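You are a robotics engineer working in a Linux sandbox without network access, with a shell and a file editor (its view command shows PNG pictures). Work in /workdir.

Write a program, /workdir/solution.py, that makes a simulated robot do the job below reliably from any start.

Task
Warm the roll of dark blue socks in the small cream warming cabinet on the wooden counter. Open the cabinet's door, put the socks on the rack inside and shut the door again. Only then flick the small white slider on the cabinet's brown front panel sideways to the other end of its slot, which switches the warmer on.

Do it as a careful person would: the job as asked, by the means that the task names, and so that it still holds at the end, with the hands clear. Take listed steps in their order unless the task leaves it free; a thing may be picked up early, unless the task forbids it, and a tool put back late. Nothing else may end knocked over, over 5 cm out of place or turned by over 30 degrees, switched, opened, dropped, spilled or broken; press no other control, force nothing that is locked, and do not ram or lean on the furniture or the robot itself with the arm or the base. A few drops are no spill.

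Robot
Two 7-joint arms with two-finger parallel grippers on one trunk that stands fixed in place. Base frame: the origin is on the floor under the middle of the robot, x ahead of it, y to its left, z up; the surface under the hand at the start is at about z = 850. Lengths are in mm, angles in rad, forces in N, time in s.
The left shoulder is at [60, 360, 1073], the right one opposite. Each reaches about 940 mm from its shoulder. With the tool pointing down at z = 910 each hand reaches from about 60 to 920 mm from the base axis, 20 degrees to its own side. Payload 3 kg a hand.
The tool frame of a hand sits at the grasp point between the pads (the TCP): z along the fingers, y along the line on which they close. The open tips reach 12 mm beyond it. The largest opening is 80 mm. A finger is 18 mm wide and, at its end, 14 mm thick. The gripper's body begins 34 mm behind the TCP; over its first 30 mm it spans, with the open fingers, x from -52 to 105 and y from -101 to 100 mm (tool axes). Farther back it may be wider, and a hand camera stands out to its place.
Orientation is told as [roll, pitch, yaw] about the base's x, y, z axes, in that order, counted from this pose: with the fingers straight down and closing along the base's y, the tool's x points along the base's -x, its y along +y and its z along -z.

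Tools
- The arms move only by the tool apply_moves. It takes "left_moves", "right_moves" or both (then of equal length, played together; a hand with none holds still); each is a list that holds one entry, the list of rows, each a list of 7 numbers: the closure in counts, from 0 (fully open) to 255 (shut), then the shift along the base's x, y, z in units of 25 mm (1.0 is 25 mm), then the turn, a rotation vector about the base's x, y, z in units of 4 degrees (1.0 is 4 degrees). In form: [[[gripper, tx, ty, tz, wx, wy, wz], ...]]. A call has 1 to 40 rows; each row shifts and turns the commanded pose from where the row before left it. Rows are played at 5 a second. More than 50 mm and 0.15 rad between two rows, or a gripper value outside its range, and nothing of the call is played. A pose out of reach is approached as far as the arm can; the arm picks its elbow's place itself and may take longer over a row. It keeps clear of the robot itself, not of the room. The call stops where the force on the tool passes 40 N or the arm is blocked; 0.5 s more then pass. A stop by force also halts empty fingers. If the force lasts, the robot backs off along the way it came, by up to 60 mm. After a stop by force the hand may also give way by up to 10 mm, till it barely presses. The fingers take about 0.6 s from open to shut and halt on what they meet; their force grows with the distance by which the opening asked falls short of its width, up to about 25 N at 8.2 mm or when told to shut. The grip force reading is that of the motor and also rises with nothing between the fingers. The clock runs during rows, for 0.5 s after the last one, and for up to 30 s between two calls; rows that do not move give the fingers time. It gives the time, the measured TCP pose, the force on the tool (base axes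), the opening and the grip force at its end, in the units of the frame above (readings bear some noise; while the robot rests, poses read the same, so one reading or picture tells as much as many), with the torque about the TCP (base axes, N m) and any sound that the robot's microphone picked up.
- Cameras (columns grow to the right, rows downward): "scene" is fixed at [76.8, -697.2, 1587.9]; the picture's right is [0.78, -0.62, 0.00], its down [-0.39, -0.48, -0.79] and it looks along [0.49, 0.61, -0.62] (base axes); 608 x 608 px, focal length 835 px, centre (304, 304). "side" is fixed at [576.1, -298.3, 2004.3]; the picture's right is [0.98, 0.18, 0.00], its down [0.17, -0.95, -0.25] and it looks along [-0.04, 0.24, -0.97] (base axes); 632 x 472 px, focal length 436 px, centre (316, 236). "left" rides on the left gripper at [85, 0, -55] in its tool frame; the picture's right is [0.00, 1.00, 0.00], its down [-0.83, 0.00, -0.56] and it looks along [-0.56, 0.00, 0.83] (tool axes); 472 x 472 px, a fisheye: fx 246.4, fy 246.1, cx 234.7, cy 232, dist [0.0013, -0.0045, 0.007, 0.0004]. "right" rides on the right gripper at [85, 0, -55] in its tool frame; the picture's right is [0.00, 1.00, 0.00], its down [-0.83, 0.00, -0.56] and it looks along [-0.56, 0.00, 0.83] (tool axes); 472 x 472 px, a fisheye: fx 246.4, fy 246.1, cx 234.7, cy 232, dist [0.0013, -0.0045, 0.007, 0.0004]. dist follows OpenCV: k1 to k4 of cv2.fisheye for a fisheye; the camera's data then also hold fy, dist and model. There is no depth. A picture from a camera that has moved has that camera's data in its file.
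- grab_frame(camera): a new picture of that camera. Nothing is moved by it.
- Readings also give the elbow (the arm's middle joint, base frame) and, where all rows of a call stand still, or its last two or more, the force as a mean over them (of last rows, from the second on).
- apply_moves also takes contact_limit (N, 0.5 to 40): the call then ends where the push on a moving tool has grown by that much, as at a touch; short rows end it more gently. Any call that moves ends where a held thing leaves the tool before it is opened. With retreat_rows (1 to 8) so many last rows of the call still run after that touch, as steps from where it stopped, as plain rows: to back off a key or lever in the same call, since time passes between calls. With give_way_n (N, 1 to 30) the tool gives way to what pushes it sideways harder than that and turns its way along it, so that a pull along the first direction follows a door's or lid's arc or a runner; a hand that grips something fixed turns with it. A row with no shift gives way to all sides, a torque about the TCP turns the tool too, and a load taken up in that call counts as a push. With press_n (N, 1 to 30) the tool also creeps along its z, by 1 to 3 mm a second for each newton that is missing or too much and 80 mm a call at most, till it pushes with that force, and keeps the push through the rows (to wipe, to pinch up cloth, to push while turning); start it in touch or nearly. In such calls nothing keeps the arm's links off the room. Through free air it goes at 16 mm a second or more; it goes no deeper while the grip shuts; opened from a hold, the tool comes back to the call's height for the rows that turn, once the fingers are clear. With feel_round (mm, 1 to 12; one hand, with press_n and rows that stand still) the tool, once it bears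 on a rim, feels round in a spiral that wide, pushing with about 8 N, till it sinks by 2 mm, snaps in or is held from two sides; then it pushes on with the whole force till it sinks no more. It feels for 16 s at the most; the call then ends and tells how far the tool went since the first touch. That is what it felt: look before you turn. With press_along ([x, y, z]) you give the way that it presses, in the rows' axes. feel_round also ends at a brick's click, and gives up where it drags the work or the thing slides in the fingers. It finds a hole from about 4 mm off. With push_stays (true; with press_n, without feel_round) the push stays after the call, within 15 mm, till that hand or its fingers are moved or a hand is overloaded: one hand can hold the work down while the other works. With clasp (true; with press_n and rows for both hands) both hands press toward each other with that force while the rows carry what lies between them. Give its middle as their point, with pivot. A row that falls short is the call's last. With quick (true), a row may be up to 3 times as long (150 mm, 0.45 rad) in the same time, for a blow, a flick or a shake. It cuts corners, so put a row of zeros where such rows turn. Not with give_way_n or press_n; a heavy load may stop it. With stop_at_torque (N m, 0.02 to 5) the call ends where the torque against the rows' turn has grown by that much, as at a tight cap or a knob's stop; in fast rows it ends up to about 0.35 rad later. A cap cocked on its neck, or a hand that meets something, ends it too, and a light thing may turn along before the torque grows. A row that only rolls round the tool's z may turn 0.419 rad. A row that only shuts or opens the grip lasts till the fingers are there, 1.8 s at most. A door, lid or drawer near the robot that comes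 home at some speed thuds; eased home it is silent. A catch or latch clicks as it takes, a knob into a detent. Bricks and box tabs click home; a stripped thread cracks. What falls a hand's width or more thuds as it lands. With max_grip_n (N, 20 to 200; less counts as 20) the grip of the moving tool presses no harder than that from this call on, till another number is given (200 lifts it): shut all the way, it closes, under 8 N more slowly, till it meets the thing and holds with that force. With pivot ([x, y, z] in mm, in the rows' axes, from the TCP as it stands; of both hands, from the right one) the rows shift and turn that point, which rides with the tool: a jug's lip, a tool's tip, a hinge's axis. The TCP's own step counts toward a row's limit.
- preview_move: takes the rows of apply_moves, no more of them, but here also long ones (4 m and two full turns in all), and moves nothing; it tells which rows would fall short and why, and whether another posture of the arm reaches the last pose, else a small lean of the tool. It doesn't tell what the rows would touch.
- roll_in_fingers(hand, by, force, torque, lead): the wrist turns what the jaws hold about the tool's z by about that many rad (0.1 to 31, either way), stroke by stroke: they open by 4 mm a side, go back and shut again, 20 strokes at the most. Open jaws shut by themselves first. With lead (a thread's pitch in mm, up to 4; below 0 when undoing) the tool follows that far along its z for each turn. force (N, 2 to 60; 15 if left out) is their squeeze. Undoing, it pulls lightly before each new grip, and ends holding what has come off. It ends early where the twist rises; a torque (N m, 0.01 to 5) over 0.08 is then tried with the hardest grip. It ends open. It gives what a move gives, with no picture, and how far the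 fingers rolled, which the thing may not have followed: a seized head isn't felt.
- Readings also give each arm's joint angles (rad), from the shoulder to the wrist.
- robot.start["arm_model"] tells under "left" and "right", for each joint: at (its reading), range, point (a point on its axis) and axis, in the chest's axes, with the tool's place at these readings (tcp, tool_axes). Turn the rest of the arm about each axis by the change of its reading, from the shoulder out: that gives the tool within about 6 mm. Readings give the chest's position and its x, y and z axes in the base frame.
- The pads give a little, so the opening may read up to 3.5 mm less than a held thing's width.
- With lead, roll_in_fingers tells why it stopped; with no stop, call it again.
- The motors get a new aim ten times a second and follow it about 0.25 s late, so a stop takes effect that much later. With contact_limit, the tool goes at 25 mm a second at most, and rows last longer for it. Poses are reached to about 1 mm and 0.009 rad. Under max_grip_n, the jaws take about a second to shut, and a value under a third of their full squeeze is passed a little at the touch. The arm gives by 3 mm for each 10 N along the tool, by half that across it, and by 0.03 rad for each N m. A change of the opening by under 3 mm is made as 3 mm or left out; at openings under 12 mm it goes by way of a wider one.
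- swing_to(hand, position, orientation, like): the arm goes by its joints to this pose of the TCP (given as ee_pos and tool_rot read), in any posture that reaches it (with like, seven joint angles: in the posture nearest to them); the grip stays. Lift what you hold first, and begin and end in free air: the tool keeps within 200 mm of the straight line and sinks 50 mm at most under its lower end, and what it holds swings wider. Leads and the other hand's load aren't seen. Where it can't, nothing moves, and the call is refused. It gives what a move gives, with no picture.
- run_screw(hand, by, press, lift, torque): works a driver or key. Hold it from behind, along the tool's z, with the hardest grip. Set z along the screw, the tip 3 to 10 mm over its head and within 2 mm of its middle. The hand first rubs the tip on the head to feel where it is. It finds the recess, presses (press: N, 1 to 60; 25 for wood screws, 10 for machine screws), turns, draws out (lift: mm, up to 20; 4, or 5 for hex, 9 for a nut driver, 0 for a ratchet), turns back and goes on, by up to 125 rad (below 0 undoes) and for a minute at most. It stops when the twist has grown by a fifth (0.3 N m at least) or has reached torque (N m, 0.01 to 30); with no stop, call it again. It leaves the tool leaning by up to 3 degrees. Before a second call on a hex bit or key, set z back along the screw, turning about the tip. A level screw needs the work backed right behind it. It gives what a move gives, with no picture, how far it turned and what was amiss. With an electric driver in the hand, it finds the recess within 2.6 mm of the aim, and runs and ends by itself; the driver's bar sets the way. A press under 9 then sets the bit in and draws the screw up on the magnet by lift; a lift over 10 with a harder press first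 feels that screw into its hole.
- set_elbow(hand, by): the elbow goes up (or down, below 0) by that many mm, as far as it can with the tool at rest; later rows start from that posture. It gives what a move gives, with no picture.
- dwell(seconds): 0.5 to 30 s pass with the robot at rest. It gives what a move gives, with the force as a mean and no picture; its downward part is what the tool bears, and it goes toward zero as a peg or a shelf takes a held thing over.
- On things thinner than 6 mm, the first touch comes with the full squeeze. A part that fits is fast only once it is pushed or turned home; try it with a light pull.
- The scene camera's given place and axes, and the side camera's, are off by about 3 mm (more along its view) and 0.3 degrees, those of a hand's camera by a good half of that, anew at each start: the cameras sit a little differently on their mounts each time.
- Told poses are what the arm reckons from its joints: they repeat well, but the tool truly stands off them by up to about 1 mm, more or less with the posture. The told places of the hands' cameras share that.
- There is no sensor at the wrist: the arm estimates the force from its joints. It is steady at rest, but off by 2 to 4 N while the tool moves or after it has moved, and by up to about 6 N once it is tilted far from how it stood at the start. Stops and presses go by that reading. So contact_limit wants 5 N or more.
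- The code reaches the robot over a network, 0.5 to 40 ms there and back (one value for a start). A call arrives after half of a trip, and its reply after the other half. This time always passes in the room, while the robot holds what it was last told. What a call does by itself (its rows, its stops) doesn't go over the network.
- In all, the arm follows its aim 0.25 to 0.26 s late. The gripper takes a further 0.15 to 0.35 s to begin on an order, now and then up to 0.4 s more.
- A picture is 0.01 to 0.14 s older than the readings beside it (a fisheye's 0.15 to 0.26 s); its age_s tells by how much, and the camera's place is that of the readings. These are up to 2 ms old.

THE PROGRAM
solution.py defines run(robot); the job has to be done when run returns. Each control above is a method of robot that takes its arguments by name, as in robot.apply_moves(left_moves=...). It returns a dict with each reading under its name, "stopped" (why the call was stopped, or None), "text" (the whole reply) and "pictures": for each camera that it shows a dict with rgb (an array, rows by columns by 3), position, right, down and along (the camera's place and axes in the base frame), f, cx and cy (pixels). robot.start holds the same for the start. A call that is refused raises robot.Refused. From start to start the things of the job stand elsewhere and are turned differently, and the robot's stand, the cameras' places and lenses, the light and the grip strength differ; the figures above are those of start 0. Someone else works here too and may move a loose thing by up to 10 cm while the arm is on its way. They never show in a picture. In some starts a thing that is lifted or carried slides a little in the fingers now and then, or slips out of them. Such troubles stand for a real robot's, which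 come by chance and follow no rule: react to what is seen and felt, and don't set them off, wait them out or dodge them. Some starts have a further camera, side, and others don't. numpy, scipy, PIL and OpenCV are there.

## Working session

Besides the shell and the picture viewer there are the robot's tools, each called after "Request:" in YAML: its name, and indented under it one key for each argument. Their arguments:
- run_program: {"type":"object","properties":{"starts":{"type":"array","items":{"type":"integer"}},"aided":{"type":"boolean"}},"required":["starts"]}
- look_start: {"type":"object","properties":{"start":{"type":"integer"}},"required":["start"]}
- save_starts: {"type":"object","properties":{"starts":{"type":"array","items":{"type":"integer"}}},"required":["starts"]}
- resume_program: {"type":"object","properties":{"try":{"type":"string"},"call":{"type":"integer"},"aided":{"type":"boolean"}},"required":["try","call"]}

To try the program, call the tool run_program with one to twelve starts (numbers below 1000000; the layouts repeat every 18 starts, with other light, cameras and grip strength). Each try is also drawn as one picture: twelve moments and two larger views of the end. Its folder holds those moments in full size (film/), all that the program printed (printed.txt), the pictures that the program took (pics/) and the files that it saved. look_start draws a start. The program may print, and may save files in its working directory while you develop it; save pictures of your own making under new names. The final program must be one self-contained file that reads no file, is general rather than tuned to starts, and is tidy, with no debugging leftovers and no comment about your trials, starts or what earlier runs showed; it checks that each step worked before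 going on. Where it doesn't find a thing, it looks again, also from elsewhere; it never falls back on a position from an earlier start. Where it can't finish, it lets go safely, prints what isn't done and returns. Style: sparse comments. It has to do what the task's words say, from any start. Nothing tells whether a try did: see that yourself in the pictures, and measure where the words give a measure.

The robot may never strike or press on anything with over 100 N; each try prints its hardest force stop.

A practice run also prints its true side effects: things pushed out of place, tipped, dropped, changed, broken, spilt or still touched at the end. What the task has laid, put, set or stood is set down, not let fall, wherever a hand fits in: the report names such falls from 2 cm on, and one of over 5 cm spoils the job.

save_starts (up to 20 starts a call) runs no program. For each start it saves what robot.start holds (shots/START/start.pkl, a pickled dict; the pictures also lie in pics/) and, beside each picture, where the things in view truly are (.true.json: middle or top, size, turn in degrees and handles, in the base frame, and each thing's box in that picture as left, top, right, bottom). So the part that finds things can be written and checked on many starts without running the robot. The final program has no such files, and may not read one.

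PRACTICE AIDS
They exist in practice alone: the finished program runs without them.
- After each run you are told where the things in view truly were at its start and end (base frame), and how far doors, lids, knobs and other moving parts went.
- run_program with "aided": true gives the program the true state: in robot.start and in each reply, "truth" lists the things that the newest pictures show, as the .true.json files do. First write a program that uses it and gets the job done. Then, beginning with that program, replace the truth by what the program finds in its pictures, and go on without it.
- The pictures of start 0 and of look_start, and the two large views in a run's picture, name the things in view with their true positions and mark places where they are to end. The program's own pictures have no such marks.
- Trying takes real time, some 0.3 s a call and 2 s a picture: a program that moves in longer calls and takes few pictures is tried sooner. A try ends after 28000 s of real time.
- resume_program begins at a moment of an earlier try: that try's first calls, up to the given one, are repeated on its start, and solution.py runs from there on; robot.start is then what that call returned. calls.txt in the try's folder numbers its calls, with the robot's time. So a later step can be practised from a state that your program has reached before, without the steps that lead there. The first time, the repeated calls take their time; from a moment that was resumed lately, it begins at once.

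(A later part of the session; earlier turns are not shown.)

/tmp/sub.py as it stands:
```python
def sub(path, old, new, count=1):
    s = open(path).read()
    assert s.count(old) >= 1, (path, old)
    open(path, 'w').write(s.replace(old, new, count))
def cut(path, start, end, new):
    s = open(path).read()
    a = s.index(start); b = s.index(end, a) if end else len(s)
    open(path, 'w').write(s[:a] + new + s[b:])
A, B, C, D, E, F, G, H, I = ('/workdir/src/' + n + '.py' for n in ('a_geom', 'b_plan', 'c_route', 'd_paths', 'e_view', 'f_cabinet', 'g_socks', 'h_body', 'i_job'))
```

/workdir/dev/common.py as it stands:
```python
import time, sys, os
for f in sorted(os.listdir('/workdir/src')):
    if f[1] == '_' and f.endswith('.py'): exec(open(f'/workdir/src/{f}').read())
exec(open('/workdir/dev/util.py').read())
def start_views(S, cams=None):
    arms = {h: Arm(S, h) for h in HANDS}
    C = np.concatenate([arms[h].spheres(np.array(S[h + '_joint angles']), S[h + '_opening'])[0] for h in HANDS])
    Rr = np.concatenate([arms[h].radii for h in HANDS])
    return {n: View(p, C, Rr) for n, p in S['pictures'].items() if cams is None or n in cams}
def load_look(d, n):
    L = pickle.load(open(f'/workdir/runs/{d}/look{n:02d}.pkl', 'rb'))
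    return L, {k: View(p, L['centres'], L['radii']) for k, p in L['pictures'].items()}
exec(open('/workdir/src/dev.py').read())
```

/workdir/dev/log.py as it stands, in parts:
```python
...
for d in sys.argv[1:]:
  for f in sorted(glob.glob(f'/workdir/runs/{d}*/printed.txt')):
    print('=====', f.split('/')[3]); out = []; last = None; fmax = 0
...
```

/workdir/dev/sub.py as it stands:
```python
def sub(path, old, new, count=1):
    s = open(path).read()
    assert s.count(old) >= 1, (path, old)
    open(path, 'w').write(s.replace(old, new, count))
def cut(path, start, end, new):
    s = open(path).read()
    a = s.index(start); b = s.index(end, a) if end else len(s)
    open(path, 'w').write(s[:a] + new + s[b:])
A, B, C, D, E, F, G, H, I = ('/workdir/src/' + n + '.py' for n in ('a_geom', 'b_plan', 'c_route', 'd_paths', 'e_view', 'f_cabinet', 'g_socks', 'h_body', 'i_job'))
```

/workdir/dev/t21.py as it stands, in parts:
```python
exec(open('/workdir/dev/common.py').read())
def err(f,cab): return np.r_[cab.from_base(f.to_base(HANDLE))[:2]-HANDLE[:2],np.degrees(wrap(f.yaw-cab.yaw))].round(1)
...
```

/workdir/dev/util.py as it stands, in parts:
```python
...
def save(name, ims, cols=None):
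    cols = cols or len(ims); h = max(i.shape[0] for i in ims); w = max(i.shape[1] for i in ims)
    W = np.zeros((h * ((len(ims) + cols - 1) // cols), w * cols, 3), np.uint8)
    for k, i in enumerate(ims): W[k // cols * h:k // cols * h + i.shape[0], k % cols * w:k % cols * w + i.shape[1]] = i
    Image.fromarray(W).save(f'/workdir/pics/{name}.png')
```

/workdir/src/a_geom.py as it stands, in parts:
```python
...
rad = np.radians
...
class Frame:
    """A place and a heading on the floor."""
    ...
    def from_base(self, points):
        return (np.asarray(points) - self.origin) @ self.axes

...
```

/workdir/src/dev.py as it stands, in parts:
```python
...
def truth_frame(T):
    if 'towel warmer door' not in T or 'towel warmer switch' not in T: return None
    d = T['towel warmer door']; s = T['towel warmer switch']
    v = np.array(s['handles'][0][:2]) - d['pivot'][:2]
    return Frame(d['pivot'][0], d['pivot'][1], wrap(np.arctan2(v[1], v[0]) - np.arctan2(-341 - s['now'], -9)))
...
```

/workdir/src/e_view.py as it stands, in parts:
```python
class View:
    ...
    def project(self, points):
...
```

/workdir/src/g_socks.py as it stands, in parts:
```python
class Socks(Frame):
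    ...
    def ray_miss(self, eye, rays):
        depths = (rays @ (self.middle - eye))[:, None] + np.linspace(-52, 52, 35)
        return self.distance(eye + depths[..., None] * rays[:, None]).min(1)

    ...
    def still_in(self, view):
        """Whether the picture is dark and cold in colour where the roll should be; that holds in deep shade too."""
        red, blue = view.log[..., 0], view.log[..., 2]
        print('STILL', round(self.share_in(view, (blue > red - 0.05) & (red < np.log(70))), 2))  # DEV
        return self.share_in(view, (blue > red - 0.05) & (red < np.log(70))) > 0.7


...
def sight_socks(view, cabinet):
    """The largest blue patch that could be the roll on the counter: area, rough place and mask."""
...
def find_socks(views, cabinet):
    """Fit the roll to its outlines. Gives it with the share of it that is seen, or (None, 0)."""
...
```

Request:
run_program:
  starts: [4,5,6,7,8,9]
  aided: true

```text
start 4: the program ran to its end; ended at 203 s after 116 calls; force stops 0; side effects: none; picture: runs/010_start4/film.png
truly, at the start (base frame, mm): towel warmer door middle [676.0, -54.0, 971.0], turned to 0.0 degrees (shut 0.0, open 105.0); rolled socks middle [852.0, -389.0, 880.0], turned -171.0 degrees; towel warmer switch middle [797.0, -197.0, 960.0], slid to 0.0 (shut 0.0, open 14.0); towel warmer middle [793.0, 8.0, 965.0], turned -45.0 degrees
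truly, at the end (base frame, mm): towel warmer door middle [676.0, -54.0, 971.0], turned to 0.0 degrees (shut 0.0, open 105.0); towel warmer switch middle [807.0, -207.0, 960.0], slid to 14.0 (shut 0.0, open 14.0); towel warmer middle [793.0, 8.0, 965.0], turned -45.0 degrees
truly, parts that move: towel warmer door turns from 0 (shut) to 105 (open) degrees: 0 at the start, 0 to 90.5 on the way, 0 at the end; towel warmer switch slides from 0 (shut) to 14 (open) mm: 0 at the start, 0 to 14 on the way, 14 at the end; hanging peg turns from -35 (shut) to 35 (open) degrees: -0 at the start, -0 to -0 on the way, -0 at the end; sock frame peg turns from 0 (shut) to 30 (open) degrees: -0 at the start, -0 to -0 on the way, -0 at the end; hanging peg turns from -35 (shut) to 35 (open) degrees: -0 at the start, -0 to -0 on the way, -0 at the end; sock frame peg turns from 0 (shut) to 30 (open) degrees: -0 at the start, -0 to -0 on the way, -0 at the end; hanging peg turns from -35 (shut) to 35 (open) degrees: -0 at the start, -0 to -0 on the way, -0 at the end; sock frame peg turns from 0 (shut) to 30 (open) degrees: -0 at the start, -0 to -0 on the way, -0 at the end
, 28.0, 908.0] -135.0 0 ['heard: click']
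  r play3 t 175.0 [730.5, -163.8, 970.4] F [0.6, 1.5, -0.9] op 33.9 0.1  door 0.0 sw 0.0 socks [760.0, 28.0, 908.0] -135.0 0 
  r play4 t 176.3 [682.7, -187.7, 1000.4] F [-1.3, 1.9, -1.1] op 33.9 0.1  door 0.0 sw 0.0 socks [760.0, 28.0, 908.0] -135.0 0 
LOOK 11 () 177.3
SUPPORT 166.0 3.0
DOOR 0.0
STEP switch the warmer on
PLAN slider ('right', (5, 62, False), 1.0, '[-1.11  1.34  1.32  1.96 -1.1   0.18 -0.37]')
REST left [ 140. -244.  -77. -459. -290. -462. -382. -447. -341.]
  r play3 t 179.9 [682.7, -187.6, 1000.6] F [-2.8, 1.1, -1.3] op 30.0 0.1  door 0.0 sw 0.0 
ROUTE right 42 3
  r swing 0.01 t 181.4 [674.1, -255.7, 986.2] F [0.5, 1.3, -1.4] op 30.0 0.1  door 0.0 sw 0.0 
  r swing 0.05 t 182.9 [717.6, -245.5, 1004.9] F [-2.3, 3.0, 0.2] op 30.0 0.0  door 0.0 sw 0.0 
  r swing 0.05 t 184.4 [752.8, -247.3, 990.7] F [-2.5, 0.6, 0.8] op 30.0 0.1  door 0.0 sw 0.0 
LOOK 12 ('right',) 185.4
FIT refit [563.1  51.6] 44.83 door 0.0 45 1.0 err [ 1.9 -0.3] -0.14 door 0.0
KNOB -342.5
FOLLOW 1.14
  r play1 t 186.4 [755.0, -246.6, 989.7] F [-1.0, 0.3, -0.3] op 30.0 0.0  door 0.0 sw 0.0 
  r play4 t 189.3 [789.1, -206.1, 960.9] F [-2.2, 1.1, -0.8] op 30.0 0.1  door 0.0 sw 0.0 
  r play3 t 190.4 [795.9, -213.0, 961.6] F [-3.2, 4.9, -1.5] op 30.5 0.9  door 0.0 sw 0.2 
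  r play1 t 191.1 [798.0, -215.1, 961.2] F [-5.8, 5.2, 0.6] op 30.9 2.4  door 0.0 sw 2.8 
  r play1 t 191.8 [802.4, -219.3, 961.4] F [-1.7, 3.0, -2.4] op 30.2 0.5  door 0.0 sw 9.5 
  r play1 t 192.5 [804.8, -221.4, 961.2] F [-1.2, 3.2, -1.3] op 30.0 0.1  door 0.0 sw 14.0 ['heard: click']
  r play1 t 193.2 [800.8, -217.3, 961.0] F [-0.2, 1.3, -1.5] op 30.0 0.1  door 0.0 sw 14.0 
  r play4 t 194.5 [766.5, -257.5, 989.8] F [1.4, 2.6, -0.3] op 30.0 0.0  door 0.0 sw 14.0 
LOOK 13 ('right',) 195.5
FIT refit [563.2  51.8] 44.8 door 0.0 43 1.0 err [ 2.1 -0.2] -0.17 door 0.0
KNOB -356.75
Done: the socks are on the rack, the door is shut and the warmer is on.
REST left [  41. -239.  -72. -459. -284. -462. -376. -447. -335.]
REST right [  0. 115.  60. 117.  69. 117. 114. 118. 115.]
ROUTE right 42 3
  r swing 0.05 t 197.9 [763.3, -491.0, 920.6] F [1.3, 0.3, -0.6] op 30.0 0.1  door 0.0 sw 14.0 
  r swing 0.01 t 199.4 [612.6, -681.7, 943.4] F [1.0, -1.4, -1.3] op 30.0 0.1  door 0.0 sw 14.0 
  r swing 0.06 t 201.6 [410.3, -782.4, 1085.6] F [0.1, 0.9, 0.1] op 30.0 0.0  door 0.0 sw 14.0 
  r swing 0.05 t 203.1 [226.6, -733.3, 1219.4] F [0.6, 0.1, -1.1] op 30.0 0.0  door 0.0 sw 14.0

start 5: the program ran to its end; ended at 178 s after 104 calls; force stops 0; side effects: none; picture: runs/010_start5/film.png
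truly, at the start (base frame, mm): towel warmer door middle [740.0, 184.0, 971.0], turned to 0.0 degrees (shut 0.0, open 105.0); rolled socks middle [695.0, -196.0, 880.0], turned -21.0 degrees; towel warmer switch middle [724.0, -3.0, 960.0], slid to 0.0 (shut 0.0, open 14.0); towel warmer middle [866.0, 145.0, 965.0], turned -90.0 degrees
truly, at the end (base frame, mm): towel warmer door middle [740.0, 184.0, 971.0], turned to 0.0 degrees (shut 0.0, open 105.0); towel warmer switch middle [724.0, -17.0, 960.0], slid to 14.0 (shut 0.0, open 14.0); green hot towel middle [663.0, -413.0, 853.0], its own corners [[591.0, -324.0, 853.0], [575.0, -481.0, 853.0], [731.0, -499.0, 853.0], [747.0, -343.0, 853.0]], 100% lying open; rinsing cup middle [670.0, -660.0, 894.0], turned 180.0 degrees
truly, parts that move: towel warmer door turns from 0 (shut) to 105 (open) degrees: 0 at the start, 0 to 90.5 on the way, 0 at the end; towel warmer switch slides from 0 (shut) to 14 (open) mm: 0 at the start, 0 to 14 on the way, 14 at the end
.0 socks [842.0, 200.0, 908.0] 8.0 0 
LOOK 10 () 148.8
SUPPORT 107.0 -0.0
DOOR 0.05230019958658493
STEP switch the warmer on
PLAN slider ('left', (5, 62, True), 1.0, '[ 1.75  1.16 -1.19  1.98  1.06 -0.   -2.9 ]')
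REST right [140. 137.  81. 140.  90. 136. 135. 133. 122.]
  l play3 t 152.3 [647.7, 76.8, 1000.4] F [1.5, -1.2, 1.5] op 29.6 0.0  door 0.0 sw 0.0 
ROUTE left 42 3
  l swing 0.04 t 153.8 [607.8, 30.7, 1022.7] F [2.7, -1.0, 0.8] op 29.6 0.2  door 0.0 sw 0.0 
  l swing 0.08 t 155.3 [640.8, 20.7, 1015.5] F [1.3, -2.0, -0.5] op 29.6 0.1  door 0.0 sw 0.0 
  l swing 0.14 t 156.7 [658.6, -6.3, 989.8] F [1.0, -3.5, 1.1] op 29.6 0.0  door 0.0 sw 0.0 
LOOK 11 ('left',) 157.7
FIT refit [735.7 339.1] -0.46 door 0.0 59 0.95 err [1.5 1.4] -0.46 door 0.0
KNOB -342.25
FOLLOW 1.18
  l play1 t 158.7 [658.1, -6.5, 989.9] F [2.0, -2.2, 0.9] op 29.6 0.1  door 0.0 sw 0.0 
  l play4 t 161.6 [712.0, -2.5, 962.0] F [0.0, -0.5, 0.4] op 29.6 0.1  door 0.0 sw 0.0 
  l play3 t 162.7 [711.6, -13.0, 962.2] F [1.1, -0.5, -0.3] op 29.6 0.1  door 0.0 sw 0.1 
  l play1 t 163.4 [711.5, -16.6, 962.0] F [2.7, 2.0, 0.8] op 30.0 1.3  door 0.0 sw 3.1 
  l play2 t 164.3 [711.0, -21.3, 961.7] F [2.1, 1.2, 0.3] op 30.0 0.1  door 0.0 sw 8.3 
  l play1 t 165.0 [711.2, -24.5, 962.0] F [1.1, 0.9, 0.5] op 29.6 0.0  door 0.0 sw 14.0 ['heard: click']
  l play1 t 165.7 [711.4, -19.1, 961.8] F [1.6, -3.0, 0.6] op 29.6 0.1  door 0.0 sw 14.0 
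  l play4 t 167.1 [658.4, -21.6, 989.7] F [1.5, -0.9, 1.2] op 29.6 0.0  door 0.0 sw 14.0 
LOOK 12 ('left',) 168.1
FIT refit [735.6 339.2] -0.46 door 0.0 58 0.97 err [1.4 1.5] -0.46 door 0.0
KNOB -356.0
Done: the socks are on the rack, the door is shut and the warmer is on.
REST left [  0. 107.  52. 106.  59. 104. 102. 102. 100.]
ROUTE left 42 4
  l swing 0.10 t 169.9 [640.8, -10.5, 951.1] F [1.1, -3.1, -0.3] op 29.6 0.1  door 0.0 sw 14.0 
  l swing 0.03 t 171.2 [603.3, -36.7, 971.1] F [2.0, -1.4, 0.8] op 29.6 0.0  door 0.0 sw 14.0 
  l swing 0.06 t 172.5 [627.2, 4.6, 1025.7] F [0.3, -1.5, -2.3] op 29.6 0.0  door 0.0 sw 14.0 
  l swing 0.06 t 173.8 [610.2, 56.3, 1062.1] F [-0.2, -2.6, -2.1] op 29.6 0.0  door 0.0 sw 14.0 
  l swing 0.01 t 175.4 [577.0, 120.7, 1117.9] F [-0.2, -1.5, -1.6] op 29.6 0.1  door 0.0 sw 14.0 
  l swing 0.01 t 176.8 [527.7, 197.7, 1173.1] F [0.1, -0.4, -1.8] op 29.6 0.1  door 0.0 sw 14.0 
  l swing 0.00 t 178.1 [461.1, 278.4, 1218.9] F [1.0, -0.9, -0.8] op 29.6 0.0  door 0.0 sw 14.0 
REST right [140. 137.  81. 140.  90. 136. 135. 133. 132.]

start 6: the program ran to its end; ended at 320 s after 196 calls; force stops 0; side effects: none; picture: runs/010_start6/film.png
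truly, at the start (base frame, mm): towel warmer door middle [740.0, 184.0, 971.0], turned to 0.0 degrees (shut 0.0, open 105.0); rolled socks middle [610.0, -255.0, 880.0], turned 105.0 degrees; towel warmer switch middle [724.0, -3.0, 960.0], slid to 0.0 (shut 0.0, open 14.0); green hot towel middle [663.0, -413.0, 853.0], its own corners [[591.0, -324.0, 853.0], [575.0, -481.0, 853.0], [731.0, -499.0, 853.0], [747.0, -343.0, 853.0]], 100% lying open; towel warmer middle [866.0, 145.0, 965.0], turned -90.0 degrees; rechargeable battery middle [840.0, -420.0, 874.0], turned 180.0 degrees; battery charger middle [922.0, -320.0, 874.0], turned -90.0 degrees; rechargeable battery middle [840.0, -460.0, 874.0], turned 180.0 degrees
truly, at the end (base frame, mm): towel warmer door middle [739.0, 184.0, 971.0], turned to 0.0 degrees (shut 0.0, open 105.0); towel warmer switch middle [724.0, -17.0, 960.0], slid to 14.0 (shut 0.0, open 14.0); green hot towel middle [663.0, -413.0, 853.0], its own corners [[591.0, -324.0, 853.0], [575.0, -481.0, 853.0], [731.0, -499.0, 853.0], [747.0, -343.0, 853.0]], 100% lying open
truly, parts that move: towel warmer door turns from 0 (shut) to 105 (open) degrees: 0 at the start, 0 to 90.4 on the way, 0 at the end; towel warmer switch slides from 0 (shut) to 14 (open) mm: 0 at the start, 0 to 14 on the way, 14 at the end
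 0.4, 0.3] op 29.9 0.0  door 0.0 sw 0.0 
ROUTE left 42 3
  l swing 0.04 t 291.4 [617.6, 35.1, 987.6] F [-2.3, 2.0, 1.5] op 29.9 0.1  door 0.0 sw 0.0 
  l swing 0.02 t 293.0 [640.9, 31.0, 998.4] F [-3.6, 2.0, -0.6] op 29.9 0.1  door 0.0 sw 0.0 
  l swing 0.05 t 294.5 [653.4, -7.1, 979.2] F [-3.0, 2.2, -1.6] op 29.9 0.1  door 0.0 sw 0.0 
LOOK 24 ('left',) 295.5
FIT refit [730.2 338.5] -0.03 door 0.0 59 0.97 err [-1.9  0.6] -0.03 door 0.0
KNOB -342.75
FOLLOW 0.92
  l play1 t 296.6 [651.9, -8.5, 980.4] F [-3.8, 1.3, -1.6] op 29.9 0.0  door 0.0 sw 0.0 
  l play4 t 299.5 [708.6, -3.9, 961.2] F [-4.5, 1.5, -2.1] op 29.9 0.1  door 0.0 sw 0.0 
  l play3 t 300.7 [709.1, -13.9, 961.9] F [-3.4, 5.0, 0.6] op 30.2 0.7  door 0.0 sw 0.3 
  l play1 t 301.4 [709.4, -16.4, 962.0] F [-2.6, 6.9, -0.1] op 30.7 2.4  door 0.0 sw 2.2 
  l play1 t 302.1 [709.2, -22.3, 962.0] F [-2.9, 3.9, -1.5] op 30.2 0.4  door 0.0 sw 8.4 
  l play1 t 303.1 [709.2, -25.4, 962.0] F [-4.0, 3.4, -1.3] op 29.9 0.1  door 0.0 sw 14.0 ['heard: click']
  l play1 t 303.8 [708.3, -19.8, 961.9] F [-4.7, 0.5, -0.8] op 29.9 0.0  door 0.0 sw 14.0 
  l play4 t 305.3 [651.9, -24.2, 980.5] F [-3.6, 1.0, -1.6] op 29.9 0.1  door 0.0 sw 14.0 
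LOOK 25 ('left',) 306.3
FIT refit [730.2 338.6] -0.01 door 0.0 58 0.97 err [-1.8  0.6] -0.01 door 0.0
KNOB -356.75
Done: the socks are on the rack, the door is shut and the warmer is on.
REST left [  0. 107.  54. 108.  63. 109. 109. 110. 110.]
ROUTE left 42 4
  l swing 0.02 t 307.6 [651.4, -9.1, 1016.3] F [-1.9, 0.5, -0.1] op 29.9 0.1  door 0.0 sw 14.0 
  l swing 0.11 t 308.9 [650.6, 83.3, 1136.2] F [-2.5, 2.2, 1.3] op 29.9 0.0  door 0.0 sw 14.0 
  l swing 0.09 t 310.2 [614.4, 204.3, 1221.8] F [-0.9, 3.0, 0.1] op 29.9 0.0  door 0.0 sw 14.0 
  l swing 0.28 t 311.9 [520.8, 402.8, 1302.8] F [-2.0, 2.8, -0.9] op 29.9 0.0  door 0.0 sw 14.0 
BUMP left [-1.16 -1.11  0.85  2.35  0.42  0.79 -1.17] [-0.99 -0.96  0.78  2.37  0.14  0.74 -0.97]
  l swing 0.08 t 313.6 [615.0, 204.4, 1221.6] F [-2.3, 3.9, 0.7] op 29.9 0.0  door 0.0 sw 14.0 
ROUTE left 28 3
  l swing 0.08 t 315.0 [611.0, 321.6, 1228.5] F [-1.7, 0.8, 0.6] op 29.9 0.1  door 0.0 sw 14.0 
  l swing 0.06 t 316.2 [584.3, 446.6, 1219.2] F [-2.2, 3.1, -1.7] op 29.9 0.0  door 0.0 sw 14.0 
  l swing 0.05 t 317.8 [371.3, 609.8, 1256.0] F [-0.9, 1.8, -1.3] op 29.9 0.1  door 0.0 sw 14.0 
  l swing 0.01 t 319.5 [176.7, 621.0, 1202.0] F [-0.5, -0.4, 0.6] op 29.9 0.1  door 0.0 sw 14.0 
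REST right [140. 140.  82. 136.  89. 133. 132. 129. 128.]

start 7: the program ran to its end; ended at 236 s after 139 calls; force stops 0; side effects: none; picture: runs/010_start7/film.png
truly, at the start (base frame, mm): towel warmer door middle [740.0, 234.0, 971.0], turned to 0.0 degrees (shut 0.0, open 105.0); rolled socks middle [742.0, -179.0, 880.0], turned 110.0 degrees; towel warmer switch middle [725.0, 47.0, 960.0], slid to 0.0 (shut 0.0, open 14.0); towel warmer middle [866.0, 195.0, 965.0], turned -90.0 degrees; starch bottle middle [967.0, -49.0, 1460.0], turned -77.0 degrees
truly, at the end (base frame, mm): towel warmer door middle [740.0, 234.0, 971.0], turned to 0.0 degrees (shut 0.0, open 105.0); towel warmer switch middle [724.0, 33.0, 960.0], slid to 14.0 (shut 0.0, open 14.0); green hot towel middle [663.0, -363.0, 853.0], its own corners [[591.0, -274.0, 853.0], [575.0, -430.0, 853.0], [731.0, -449.0, 853.0], [747.0, -292.0, 853.0]], 100% lying open
truly, parts that move: towel warmer door turns from 0 (shut) to 105 (open) degrees: 0 at the start, 0 to 90.5 on the way, 0 at the end; towel warmer switch slides from 0 (shut) to 14 (open) mm: 0 at the start, 0 to 14 on the way, 14 at the end; hanging peg turns from -35 (shut) to 35 (open) degrees: -0 at the start, -0 to -0 on the way, -0 at the end; sock frame peg turns from 0 (shut) to 30 (open) degrees: -0 at the start, -0 to -0 on the way, -0 at the end
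 l play3 t 204.6 [699.4, 117.1, 970.1] F [-3.8, 0.9, 2.0] op 33.8 0.0  door 0.0 sw 0.0 socks [839.0, 247.0, 908.0] -156.0 0 
  l play3 t 205.7 [650.6, 135.1, 1000.3] F [-3.5, 0.5, 2.7] op 33.8 0.0  door 0.0 sw 0.0 socks [839.0, 247.0, 908.0] -156.0 0 
LOOK 17 () 206.7
SUPPORT 142.0 7.0
DOOR 0.0
STEP switch the warmer on
PLAN slider ('left', (5, 62, False), 1.0, '[-1.48 -0.95  2.06  2.09  0.93 -0.18  0.21]')
REST right [140. 140.  82. 136.  89. 133. 132. 129. 117.]
  l play3 t 210.2 [650.6, 135.2, 1000.4] F [-4.1, 0.4, 2.5] op 29.9 0.0  door 0.0 sw 0.0 
ROUTE left 42 4
  l swing 0.04 t 211.4 [626.0, 107.4, 988.9] F [-2.1, 1.4, 1.2] op 29.9 0.0  door 0.0 sw 0.0 
  l swing 0.03 t 212.8 [632.3, 86.6, 1002.7] F [-3.2, 0.7, 2.2] op 29.9 0.0  door 0.0 sw 0.0 
  l swing 0.02 t 214.1 [649.5, 77.9, 1004.7] F [-3.1, 1.6, 2.2] op 29.9 0.0  door 0.0 sw 0.0 
  l swing 0.01 t 215.5 [659.8, 41.7, 989.9] F [-2.3, 1.0, 3.8] op 29.9 0.1  door 0.0 sw 0.0 
LOOK 18 ('left',) 216.5
FIT refit [734. 388.] -0.3 door 0.0 44 1.0 err [0.6 0.1] -0.3 door 0.0
KNOB -343.0
FOLLOW 1.04
  l play1 t 217.5 [657.8, 40.3, 989.7] F [-2.5, 0.3, 2.9] op 29.9 0.0  door 0.0 sw 0.0 
  l play4 t 220.4 [709.7, 44.6, 962.2] F [-3.1, 1.6, 1.7] op 29.9 0.0  door 0.0 sw 0.0 
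  l play3 t 221.6 [710.2, 36.3, 961.8] F [-2.0, 4.3, 1.5] op 30.2 1.1  door 0.0 sw 0.5 
  l play1 t 222.3 [710.6, 31.6, 961.6] F [-2.8, 2.3, 1.5] op 29.9 1.2  door 0.0 sw 5.5 
  l play1 t 223.0 [710.2, 26.0, 961.8] F [-2.9, 1.7, 2.3] op 29.9 0.1  door 0.0 sw 14.0 ['heard: click']
  l play1 t 223.8 [710.4, 29.8, 961.8] F [-2.8, 1.0, 2.5] op 29.9 0.2  door 0.0 sw 14.0 
  l play4 t 225.1 [657.6, 25.4, 989.9] F [-3.4, 1.8, 2.5] op 29.9 0.0  door 0.0 sw 14.0 
LOOK 19 ('left',) 226.1
FIT refit [733.8 387.5] -0.34 door 0.0 44 1.0 err [ 0.2 -0.3] -0.34 door 0.0
KNOB -356.75
Done: the socks are on the rack, the door is shut and the warmer is on.
REST left [  0. 114.  61. 116.  70. 117. 117. 118. 118.]
ROUTE left 42 3
  l swing 0.02 t 227.6 [671.3, 7.9, 1088.3] F [-3.2, 2.6, 1.6] op 29.9 0.1  door 0.0 sw 14.0 
  l swing 0.00 t 229.0 [689.5, 198.8, 1247.5] F [-3.2, 1.4, 3.1] op 29.9 0.0  door 0.0 sw 14.0 
  l swing 0.01 t 231.3 [611.3, 433.7, 1328.8] F [-3.0, 0.8, 2.3] op 29.9 0.0  door 0.0 sw 14.0 
  l swing 0.00 t 233.5 [444.0, 635.9, 1309.4] F [-1.8, 0.1, 1.5] op 29.9 0.0  door 0.0 sw 14.0 
  l swing 0.04 t 235.7 [226.7, 733.0, 1219.3] F [-1.4, -0.1, 1.1] op 29.9 0.2  door 0.0 sw 14.0 
REST right [140. 140.  82. 136.  89. 133. 132. 129. 128.]

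start 8: the program ran to its end; ended at 180 s after 107 calls; force stops 0; side effects: none; picture: runs/010_start8/film.png
truly, at the start (base frame, mm): towel warmer door middle [690.0, 434.0, 971.0], turned to 0.0 degrees (shut 0.0, open 105.0); rolled socks middle [627.0, 54.0, 880.0], turned 34.0 degrees; towel warmer switch middle [675.0, 247.0, 960.0], slid to 0.0 (shut 0.0, open 14.0); green hot towel middle [613.0, -163.0, 853.0], its own corners [[541.0, -74.0, 853.0], [525.0, -230.0, 853.0], [681.0, -249.0, 853.0], [697.0, -92.0, 853.0]], 100% lying open; rechargeable battery middle [790.0, -170.0, 874.0], turned -180.0 degrees; rechargeable battery middle [790.0, -210.0, 874.0], turned -180.0 degrees; battery charger middle [873.0, -70.0, 874.0], turned -90.0 degrees
truly, at the end (base frame, mm): towel warmer door middle [690.0, 434.0, 971.0], turned to 0.0 degrees (shut 0.0, open 105.0); towel warmer switch middle [675.0, 233.0, 960.0], slid to 14.0 (shut 0.0, open 14.0); spray bottle trigger middle [600.0, -613.0, 1075.0], turned to -0.0 degrees (shut 0.0, open 20.0); spray bottle middle [600.0, -650.0, 985.0], turned -90.0 degrees
truly, parts that move: towel warmer door turns from 0 (shut) to 105 (open) degrees: 0 at the start, 0 to 90.6 on the way, 0 at the end; towel warmer switch slides from 0 (shut) to 14 (open) mm: 0 at the start, 0 to 14 on the way, 14 at the end; refill pump slides from 0 (shut) to 30 (open) mm: -0 at the start, -0 to -0 on the way, -0 at the end; spray bottle trigger turns from 0 (shut) to 20 (open) degrees: -0 at the start, -0 to -0 on the way, -0 at the end
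08.0] 25.0 0 
  l play4 t 152.7 [600.6, 336.3, 1000.4] F [-0.4, -1.1, -0.7] op 34.0 0.0  door 0.0 sw 0.0 socks [786.0, 451.0, 908.0] 25.0 0 
LOOK 10 () 153.7
SUPPORT 125.0 3.0
DOOR 0.0
STEP switch the warmer on
PLAN slider ('left', (5, 62, False), 1.0, '[-1.29 -1.19  1.69  2.37  2.49  0.37 -1.26]')
REST right [140. 114.  79. 121.  89. 140. 136. 136. 120.]
  l play3 t 156.4 [600.7, 336.2, 1001.0] F [-1.8, -0.6, 0.3] op 30.0 0.1  door 0.0 sw 0.0 
ROUTE left 42 3
  l swing 0.04 t 157.5 [601.0, 351.9, 1074.4] F [-2.5, 2.0, -1.0] op 30.0 0.0  door 0.0 sw 0.0 
  l swing 0.02 t 158.9 [595.7, 279.7, 1170.5] F [-3.7, 1.5, -1.0] op 30.0 0.0  door 0.0 sw 0.0 
  l swing 0.03 t 160.3 [595.7, 218.4, 1139.4] F [-1.6, 1.6, -0.5] op 30.0 0.0  door 0.0 sw 0.0 
  l swing 0.04 t 161.8 [608.0, 243.5, 989.5] F [-0.2, 0.5, 0.4] op 30.0 0.1  door 0.0 sw 0.0 
LOOK 11 ('left',) 162.8
FIT refit [676.7 588.9] 0.15 door 0.0 42 0.95 err [-4.6  0.8] 0.15 door 0.0
KNOB -342.5
FOLLOW 1.25
  l play1 t 163.7 [604.0, 241.6, 990.3] F [-0.5, 1.7, 1.5] op 30.0 0.1  door 0.0 sw 0.0 
  l play4 t 166.6 [656.8, 246.2, 961.7] F [-2.2, 2.4, 2.1] op 30.0 0.2  door 0.0 sw 0.0 
  l play3 t 167.7 [656.8, 236.5, 962.0] F [-2.2, 5.0, 1.3] op 30.4 1.3  door 0.0 sw 0.1 
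  l play1 t 168.5 [657.0, 235.4, 962.2] F [0.4, 11.2, 2.0] op 31.2 3.6  door 0.0 sw 0.6 
  l play2 t 169.4 [656.8, 228.9, 962.1] F [-2.5, 5.2, 0.1] op 30.4 0.8  door 0.0 sw 7.7 
  l play1 t 170.3 [656.7, 224.2, 962.3] F [-1.3, 3.5, 1.5] op 30.0 0.0  door 0.0 sw 14.0 ['heard: click']
  l play1 t 171.0 [656.5, 230.8, 962.3] F [-1.8, 1.9, 0.7] op 30.0 0.1  door 0.0 sw 14.0 
  l play4 t 172.3 [604.0, 226.5, 989.9] F [-1.1, 1.2, 0.0] op 30.0 0.0  door 0.0 sw 14.0 
LOOK 12 ('left',) 173.3
FIT refit [676.5 589. ] 0.15 door 0.0 43 1.0 err [-4.7  1. ] 0.15 door 0.0
KNOB -356.75
Done: the socks are on the rack, the door is shut and the warmer is on.
REST left [  0. 110.  57. 111.  66. 112. 112. 112. 113.]
ROUTE left 42 2
  l swing 0.04 t 175.0 [620.4, 258.5, 1126.0] F [-1.0, 2.0, -1.1] op 30.0 0.1  door 0.0 sw 14.0 
  l swing 0.07 t 176.4 [582.4, 338.7, 1216.2] F [-2.5, 1.2, -0.4] op 30.0 0.1  door 0.0 sw 14.0 
  l swing 0.06 t 177.8 [493.0, 447.9, 1256.1] F [-0.6, 1.6, 0.0] op 30.0 0.0  door 0.0 sw 14.0 
  l swing 0.05 t 179.2 [353.4, 554.1, 1246.2] F [0.0, 1.3, -1.3] op 30.0 0.0  door 0.0 sw 14.0 
  l swing 0.01 t 180.5 [176.5, 621.9, 1202.0] F [-0.5, 0.7, -0.1] op 30.0 0.0  door 0.0 sw 14.0 
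REST right [140. 104.  79. 111.  89. 140. 136. 136. 134.]

start 9: the program ran to its end; ended at 174 s after 97 calls; force stops 0; side effects: none; picture: runs/010_start9/film.png
truly, at the start (base frame, mm): towel warmer door middle [740.0, 84.0, 971.0], turned to 0.0 degrees (shut 0.0, open 105.0); rolled socks middle [792.0, -312.0, 880.0], turned -26.0 degrees; towel warmer switch middle [725.0, -103.0, 960.0], slid to 0.0 (shut 0.0, open 14.0); towel warmer middle [866.0, 45.0, 965.0], turned -90.0 degrees; green hot towel middle [663.0, -513.0, 853.0], its own corners [[591.0, -424.0, 853.0], [575.0, -580.0, 853.0], [731.0, -599.0, 853.0], [747.0, -442.0, 853.0]], 100% lying open; starch bottle middle [967.0, -199.0, 1460.0], turned -77.0 degrees; starch bottle middle [967.0, -282.0, 1460.0], turned -88.0 degrees; battery charger middle [923.0, -420.0, 874.0], turned -90.0 degrees; softener refill pouch middle [969.0, -73.0, 1460.0], turned -92.0 degrees
truly, at the end (base frame, mm): towel warmer door middle [740.0, 84.0, 971.0], turned to 0.0 degrees (shut 0.0, open 105.0); towel warmer switch middle [724.0, -117.0, 960.0], slid to 14.0 (shut 0.0, open 14.0); green hot towel middle [663.0, -513.0, 853.0], its own corners [[591.0, -424.0, 853.0], [575.0, -580.0, 853.0], [731.0, -599.0, 853.0], [747.0, -442.0, 853.0]], 100% lying open
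truly, parts that move: towel warmer door turns from 0 (shut) to 105 (open) degrees: 0 at the start, 0 to 90.3 on the way, 0 at the end; towel warmer switch slides from 0 (shut) to 14 (open) mm: 0 at the start, 0 to 14 on the way, 14 at the end
, -0.6] op 33.8 0.1  door 0.0 sw 0.0 socks [858.0, 85.0, 908.0] 0.0 0 
  l play4 t 143.8 [650.2, -21.1, 1000.3] F [-1.3, 2.1, -1.0] op 33.8 0.1  door 0.0 sw 0.0 socks [858.0, 85.0, 908.0] 0.0 0 
LOOK 10 () 144.9
SUPPORT 152.0 -10.0
DOOR 0.025654521695578567
STEP switch the warmer on
PLAN slider ('left', (5, 62, True), 1.0, '[-0.2   1.29  1.44  1.76 -2.4   1.52 -1.4 ]')
REST right [ 79.  80.  83. 136.  90. 133. 132. 129. 128.]
ROUTE right 42 2
  r swing 0.01 t 148.8 [456.3, -460.4, 1218.8] F [-0.3, 0.7, 0.4] op 79.9 0.0  door 0.0 sw 0.0 
  l play3 t 149.9 [649.8, -21.7, 1000.1] F [-1.6, 2.5, -0.5] op 30.0 0.1  door 0.0 sw 0.0 
ROUTE left 42 3
  l swing 0.11 t 151.1 [628.6, -60.3, 1082.1] F [-1.4, 1.8, -1.3] op 30.0 0.1  door 0.0 sw 0.0 
  l swing 0.09 t 153.1 [659.9, -105.6, 989.9] F [-1.1, 2.3, 0.5] op 30.0 0.0  door 0.0 sw 0.0 
LOOK 11 ('left',) 154.1
FIT refit [733.4 239.1] -0.03 door 0.0 57 0.93 err [1.3 1.1] -0.03 door 0.0
KNOB -342.5
FOLLOW 1.18
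  l play1 t 155.8 [659.0, -108.8, 990.2] F [-0.9, 2.3, 0.6] op 30.0 0.1  door 0.0 sw 0.0 
  l play4 t 158.8 [710.9, -104.2, 962.1] F [0.0, 0.9, 0.4] op 30.0 0.3  door 0.0 sw 0.0 
  l play3 t 159.9 [711.5, -113.1, 962.2] F [-0.7, 3.9, 0.2] op 30.5 1.7  door 0.0 sw 0.5 
  l play2 t 160.8 [710.8, -118.9, 962.3] F [-0.8, 2.1, 0.0] op 30.0 0.1  door 0.0 sw 6.7 
  l play2 t 161.8 [711.3, -122.3, 962.5] F [-1.4, 1.6, -0.1] op 30.0 0.3  door 0.0 sw 10.2 
  l play1 t 162.5 [711.4, -125.6, 962.1] F [-0.6, 1.5, -0.4] op 30.0 0.0  door 0.0 sw 14.0 ['heard: click']
  l play1 t 163.2 [711.0, -120.1, 962.2] F [-1.2, 1.8, 0.0] op 30.0 0.0  door 0.0 sw 14.0 
  l play4 t 164.5 [659.3, -123.7, 989.9] F [-0.8, 1.7, 0.4] op 30.0 0.0  door 0.0 sw 14.0 
LOOK 12 ('left',) 165.6
FIT refit [733.2 239.3] -0.0 door 0.0 57 0.95 err [1.2 1.3] -0.0 door 0.0
KNOB -356.25
Done: the socks are on the rack, the door is shut and the warmer is on.
REST left [  0. 112.  57. 112.  65. 112. 110. 111. 109.]
ROUTE left 42 3
  l swing 0.07 t 167.1 [613.9, -71.8, 953.3] F [-0.5, 0.9, -0.6] op 30.0 0.0  door 0.0 sw 14.0 
  l swing 0.05 t 168.4 [571.5, 6.6, 930.5] F [-0.9, 0.0, 0.2] op 30.0 0.0  door 0.0 sw 14.0 
  l swing 0.03 t 169.9 [587.8, 222.6, 984.1] F [-0.9, -0.7, -0.1] op 30.0 0.1  door 0.0 sw 14.0 
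  l swing 0.04 t 171.4 [537.0, 380.4, 1095.7] F [-0.2, -0.1, 0.4] op 30.0 0.1  door 0.0 sw 14.0 
  l swing 0.00 t 173.6 [457.6, 460.7, 1218.3] F [-0.6, 0.5, -0.1] op 30.0 0.1  door 0.0 sw 14.0 
REST right [140. 137.  82. 140.  91. 136. 135. 133. 132.]
```

```bash
cd /workdir && cat >> src/dev.py <<'EOF'
import builtins
def print(*a):
    with open('log.txt', 'a') as f: builtins.print(*a, file=f)
    if str(a[0]).startswith(('Done', 'Stopped')): builtins.print(*a)
EOF
sed -i "s#for f in sorted(glob.glob(f'/workdir/runs/{d}\*/printed.txt')):#for f in sorted(glob.glob(f'/workdir/runs/{d}*/log.txt') or glob.glob(f'/workdir/runs/{d}*/printed.txt')):#" dev/log.py
python3 - <<'EOF'
exec(open('/workdir/dev/sub.py').read())
sub(G, "(red < np.log(70))) > 0.7", "(red < np.log(70))) > 0.85")
EOF
python3 dev/log.py 010 | grep -v "heard: click\|^KNOB\|^Done" | cut -c1-230
```

```text
===== 010_start4
PLAN handle ('right', (-20, -20, 60, True), 1.0
PLAN socks ('right', (0, 12, -220, -155, 100), 0.73
ROUTE right 42 None
ROUTE right 28 4
 r swing 0.26 t 58.9 [476.2, -114.7, 1286] F [-1.9, 1.1, -0.4] op 79.9 0 door 90.5 sw 0 socks [852, -389, 880] -171 0
BUMP right [-1.5   1.2   2.08  2.54 -0.94  0.22 -2.13] [-1.56  1.11  2.12  2.58 -0.69  0.14 -2.32]
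ROUTE right 18 3
 r swing 13 t 62.6 [458.4, -79.2, 1252.8] F [-3, 2.1, 0] op 79.9 0 door 90.5 sw 0 socks [852, -389, 880] -171 0
BUMP right [-1.27  1.44  1.84  2.59 -1.01  0.03 -1.78] [-1.33  1.33  2.02  2.69  0.02 -0.06 -2.6 ]
PLAN socks ('right', (0, 0, -160, -155, 120), 0.73
 r swing 0.35 t 70.9 [380.4, -123.6, 1323.3] F [-2.6, 0.8, -0.2] op 79.9 0 door 90.5 sw 0 socks [852, -389, 880] -171 0
BUMP right [-1.42  1.58  2.26  2.66 -1.28  0.55 -1.31] [-1.63  1.35  2.3   2.71 -0.93  0.28 -1.53]
ROUTE right 28 5
PLAN handle ('right', (-10, -20, 60, True), 1.0
 r swing 0.35 t 135.7 [550.6, -234.3, 1232.5] F [-4.2, 1.3, -4.1] op 33.9 0.1 door 90.5 sw 0 socks [760, 28, 908] -135 0
BUMP right [-1.66  1.3   2.01  2.57 -2.61  0.63 -1.23] [-1.8   1.04  2.11  2.52 -2.7   0.48 -0.89]
ROUTE right 28 3
DOOR 0.0
PLAN slider ('right', (5, 62, False), 1.0
===== 010_start5
FIT survey [730. 331.] -0.49 door 0.0 184 0.6 err [-4.3 -6.7] -0.49 door 0.0
PLAN handle ('left', (-20, 0, 60, True), 1.0
PLAN socks ('left', (0, 12, -220, -140, 100), 0.73
SOCKS (([  82., -148.,  908.]), -171, 0) 0.95 err [-26.7  -1.6   0.1] 1
PLAN handle ('left', (0, -10, 60, False), 1.0
DOOR 0.05230019958658493
PLAN slider ('left', (5, 62, True), 1.0
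===== 010_start6
PLAN handle ('left', (-20, 0, 60, True), 1.0
PLAN socks ('left', (1, 24, -190, -140, 100), 0.57
FOLLOW -0.52
PLAN socks ('left', (1, -12, -160, -140, 100), 0.49
PLAN socks None
PLAN socks ('left', (0, -12, -160, -155, 100), 0.68
PLAN socks ('right', (0, 0, 0, 0), 0.93
PLAN socks ('left', (0, 24, -160, -140, 100), 0.73
PLAN handle ('left', (0, -20, 60, True), 1.0
 l swing 0.28 t 226.9 [460.8, 429.5, 1004] F [-2.6, -5.1, 0.4] op 34.5 0.1 door 90.3 sw 0 socks [834, 204, 908] 26 0
BUMP left [-1.39  0.01  0.84  2.37  0.83  1.52  0.63] [-1.1   0.01  0.56  2.37  0.83  1.52  0.63]
ROUTE left 28 2
 l swing 0.32 t 230.3 [460.2, 430.1, 1003.4] F [-0.8, -3.9, 0] op 34.5 0 door 90.3 sw 0 socks [834, 204, 908] 26 0
BUMP left [-1.39  0.01  0.84  2.37  0.83  1.52  0.63] [-1.06  0.01  0.52  2.37  0.82  1.52  0.63]
ROUTE left 18 2
 l swing 0.36 t 233 [460.5, 429.9, 1003.1] F [-2.7, -2.1, 0.6] op 34.5 0.1 door 90.3 sw 0 socks [834, 204, 908] 26 0
BUMP left [-1.39  0.01  0.84  2.37  0.83  1.52  0.63] [-1.03  0.01  0.48  2.37  0.83  1.52  0.63]
DOOR 89.99870403964718
PLAN handle ('left', (0, -10, 60, False), 1.0
 l swing 0.30 t 241.4 [472.5, 460, 1013.6] F [-1.3, -3.7, 0.9] op 34.5 0.1 door 90.3 sw 0 socks [834, 204, 908] 26 0
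BUMP left [-1.24 -0.02  0.74  2.27  0.58  1.46 -0.66] [-0.94 -0.02  0.45  2.27  0.58  1.45 -0.66]
 l swing 0.18 t 242.9 [477.4, 452.9, 1019.8] F [-2.9, -1, 0.8] op 34.5 0 door 90.3 sw 0 socks [834, 204, 908] 26 0
ROUTE left 28 3
 l swing 0.21 t 247 [520.6, 474.9, 1037.4] F [-1.1, -2.1, 1.1] op 34.5 0.1 door 90.3 sw 0 socks [834, 204, 908] 26 0
 l swing 0.47 t 248.5 [489.8, 452.1, 1019.8] F [-3.3, -2.9, 0.8] op 34.5 0 door 90.3 sw 0 socks [834, 204, 908] 26 0
BUMP left [-1.39  0.02  0.87  2.27  0.75  1.47 -1.95] [-0.93  0.01  0.4   2.27  0.75  1.47 -1.95]
 l swing 0.23 t 250 [520.6, 474.2, 1037.4] F [-2.9, -2, 0.2] op 34.5 0 door 90.3 sw 0 socks [834, 204, 908] 26 0
ROUTE left 18 3
 l swing 0.16 t 254.4 [460.1, 428.6, 1003.5] F [-2.7, -0.8, 0.6] op 34.5 0 door 90.3 sw 0 socks [834, 204, 908] 26 0
DOOR 0.0
PLAN slider ('left', (5, 72, True), 1.0
 l swing 0.28 t 311.9 [520.8, 402.8, 1302.8] F [-2, 2.8, -0.9] op 29.9 0 door 0 sw 14
BUMP left [-1.16 -1.11  0.85  2.35  0.42  0.79 -1.17] [-0.99 -0.96  0.78  2.37  0.14  0.74 -0.97]
ROUTE left 28 3
===== 010_start7
PLAN handle ('left', (-20, 0, 60, False), 1.0
PLAN socks None
PLAN socks ('left', (0, 24, -190, -140, 100), 0.73
PLAN socks ('right', (1, 0, 0, 0), 1.0
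PLAN socks ('left', (1, 24, -190, -140, 100), 0.73
SOCKS (([  83., -144.,  908.]), 24, 0) 0.97 err [21.8 -0.2  0.1] 0
PLAN handle ('left', (-20, -20, 60, True), 1.0
 l swing 0.19 t 170.4 [690.5, 380.8, 1168.1] F [-1.6, 0.6, 1.8] op 33.5 0 door 90.5 sw 0 socks [839, 247, 908] -156 0
DOOR 0.0
PLAN slider ('left', (5, 62, False), 1.0
===== 010_start8
PLAN handle ('left', (-20, -20, 60, True), 1.0
PLAN socks ('left', (0, 24, -190, -140, 100), 0.73
 l swing 0.16 t 59.2 [662.1, 230.5, 1411.2] F [0.1, 2.9, -0.9] op 79.6 0 door 90.5 sw 0 socks [627, 54, 880] 34 0
PLAN handle ('left', (-20, -20, 60, True), 1.0
 l swing 0.18 t 115.7 [513.2, 538.1, 1140.2] F [0.7, -1.1, 2.1] op 33.6 0.2 door 90.5 sw 0 socks [786, 451, 908] 25 0
 l swing 0.29 t 117.2 [503.5, 495.9, 1205.5] F [-1.7, -0.1, -0.4] op 33.6 0.1 door 90.5 sw 0 socks [786, 451, 908] 25 0
BUMP left [-0.48  0.03  0.15  1.65  0.07  1.95  0.13] [-0.19  0.02 -0.14  1.65  0.07  1.95  0.12]
 l swing 0.19 t 118.7 [512.9, 538.1, 1140.7] F [-0.6, 1.4, 1.8] op 33.6 0.2 door 90.5 sw 0 socks [786, 451, 908] 25 0
ROUTE left 28 4
DOOR 0.0
PLAN slider ('left', (5, 62, False), 1.0
FIT refit [676.7 588.9] 0.15 door 0.0 42 0.95 err [-4.6  0.8] 0.15 door 0.0
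FIT refit [676.5 589. ] 0.15 door 0.0 43 1.0 err [-4.7  1. ] 0.15 door 0.0
===== 010_start9
PLAN handle ('left', (10, 40, 60, True), 1.0
PLAN socks ('right', (1, 0, -190, -155, 120), 0.73
PLAN handle ('left', (40, -10, 60, True), 0.98
DOOR 0.025654521695578567
PLAN slider ('left', (5, 62, True), 1.0
```

```bash
cd /workdir && for s in 5 7; do grep -B1 "908.\]), " runs/010_start$s/printed.txt | cut -c1-100; done; cat > dev/t22.py <<'EOF'
exec(open('/workdir/dev/common.py').read())
ims = []
for a in sys.argv[1:]:
    d, n = a.split(':'); L, V = load_look(d, int(n)); cab = truth_frame(L['truth']); t = L['truth']['rolled socks']
    s, sh = find_socks(list(V.values()), cab)
    print(a, s and (Frame(*t['centre'][:2], rad(t['yaw'])).from_base(s.middle) - (0, -4.5, t['centre'][2])).round(1), sh)
    for k, v in V.items():
        hit = sight_socks(v, cab)
        if not hit: continue
        im = (255 * (v.rgb / 255) ** 0.6).astype(np.uint8); c = v.project(np.array(t['centre'])).round().astype(int)
        R = int(max(30, np.sqrt(hit[2].sum()) * 1.4)); Z = 380 / (2 * R)
        M = np.array([[Z, 0, -Z * (c[0] - R)], [0, Z, -Z * (c[1] - R)]])
        im = cv2.warpAffine(im, M, (380, 380))
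        for mask, col in ((hit[2], (255, 255, 0)), ((s.ray_miss(v.eye, v.rays.reshape(-1, 3)) < 0).reshape(v.free.shape), (255, 0, 0))):
            m = cv2.warpAffine(mask.astype(np.uint8), M, (380, 380), flags=cv2.INTER_NEAREST)
            cv2.drawContours(im, cv2.findContours(m, cv2.RETR_EXTERNAL, cv2.CHAIN_APPROX_NONE)[0], -1, col, 1)
        cv2.putText(im, f'{a} {k}', (5, 15), 0, 0.5, (0, 255, 0), 1); ims.append(im)
save('ov', ims, min(4, len(ims)))
EOF
OMP_NUM_THREADS=1 python3 dev/t22.py 010_start5:8 010_start7:16
```

```text
LOOK 9 () 106.6
SOCKS (array([  82., -148.,  908.]), -171, 0) 0.95 err [-26.7  -1.6   0.1] 1
LOOK 16 () 160.4
SOCKS (array([  83., -144.,  908.]), 24, 0) 0.97 err [21.8 -0.2  0.1] 0
```

```bash
cd /workdir && OMP_NUM_THREADS=1 python3 dev/t22.py 010_start5:9 010_start7:16 008_start1:29
```

```text
(no output)
```

View /workdir/pics/ov.png

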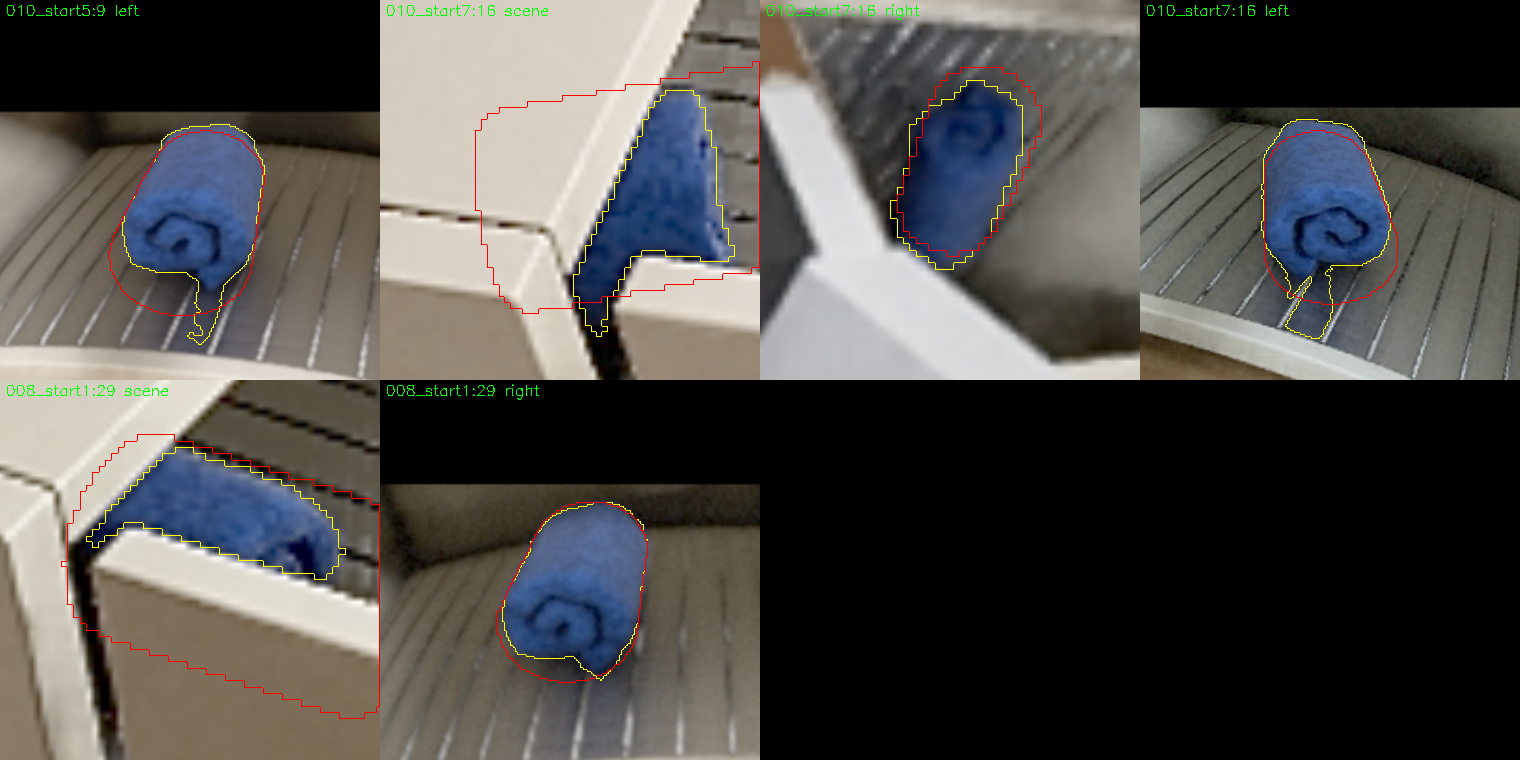

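```bash
cd /workdir && cat > /tmp/b.py <<'EOF'
exec(open('/workdir/dev/common.py').read())
ims = []
for d, n, k in (('010_start5', 9, 'left'), ('010_start7', 16, 'left'), ('008_start1', 29, 'right'), ('008_start6', 9, 'left'), ('008_start1', 24, 'right')):
    L, V = load_look(d, n); v = V[k]; r, g, b = np.moveaxis(v.log, -1, 0); t = L['truth']['rolled socks']
    c = v.project(np.array(t['centre'])).round().astype(int)
    im = cv2.applyColorMap(np.clip((b - (r + g) / 2) * 255, 0, 255).astype(np.uint8), cv2.COLORMAP_TURBO)[..., ::-1]
    ims.append(cv2.resize(im[max(0, c[1] - 90):max(0, c[1] - 90) + 190, c[0] - 80:c[0] + 80], None, fx=1.8, fy=1.8))
save('ov', ims)
EOF
python3 /tmp/b.py
```

```text
(no output)
```

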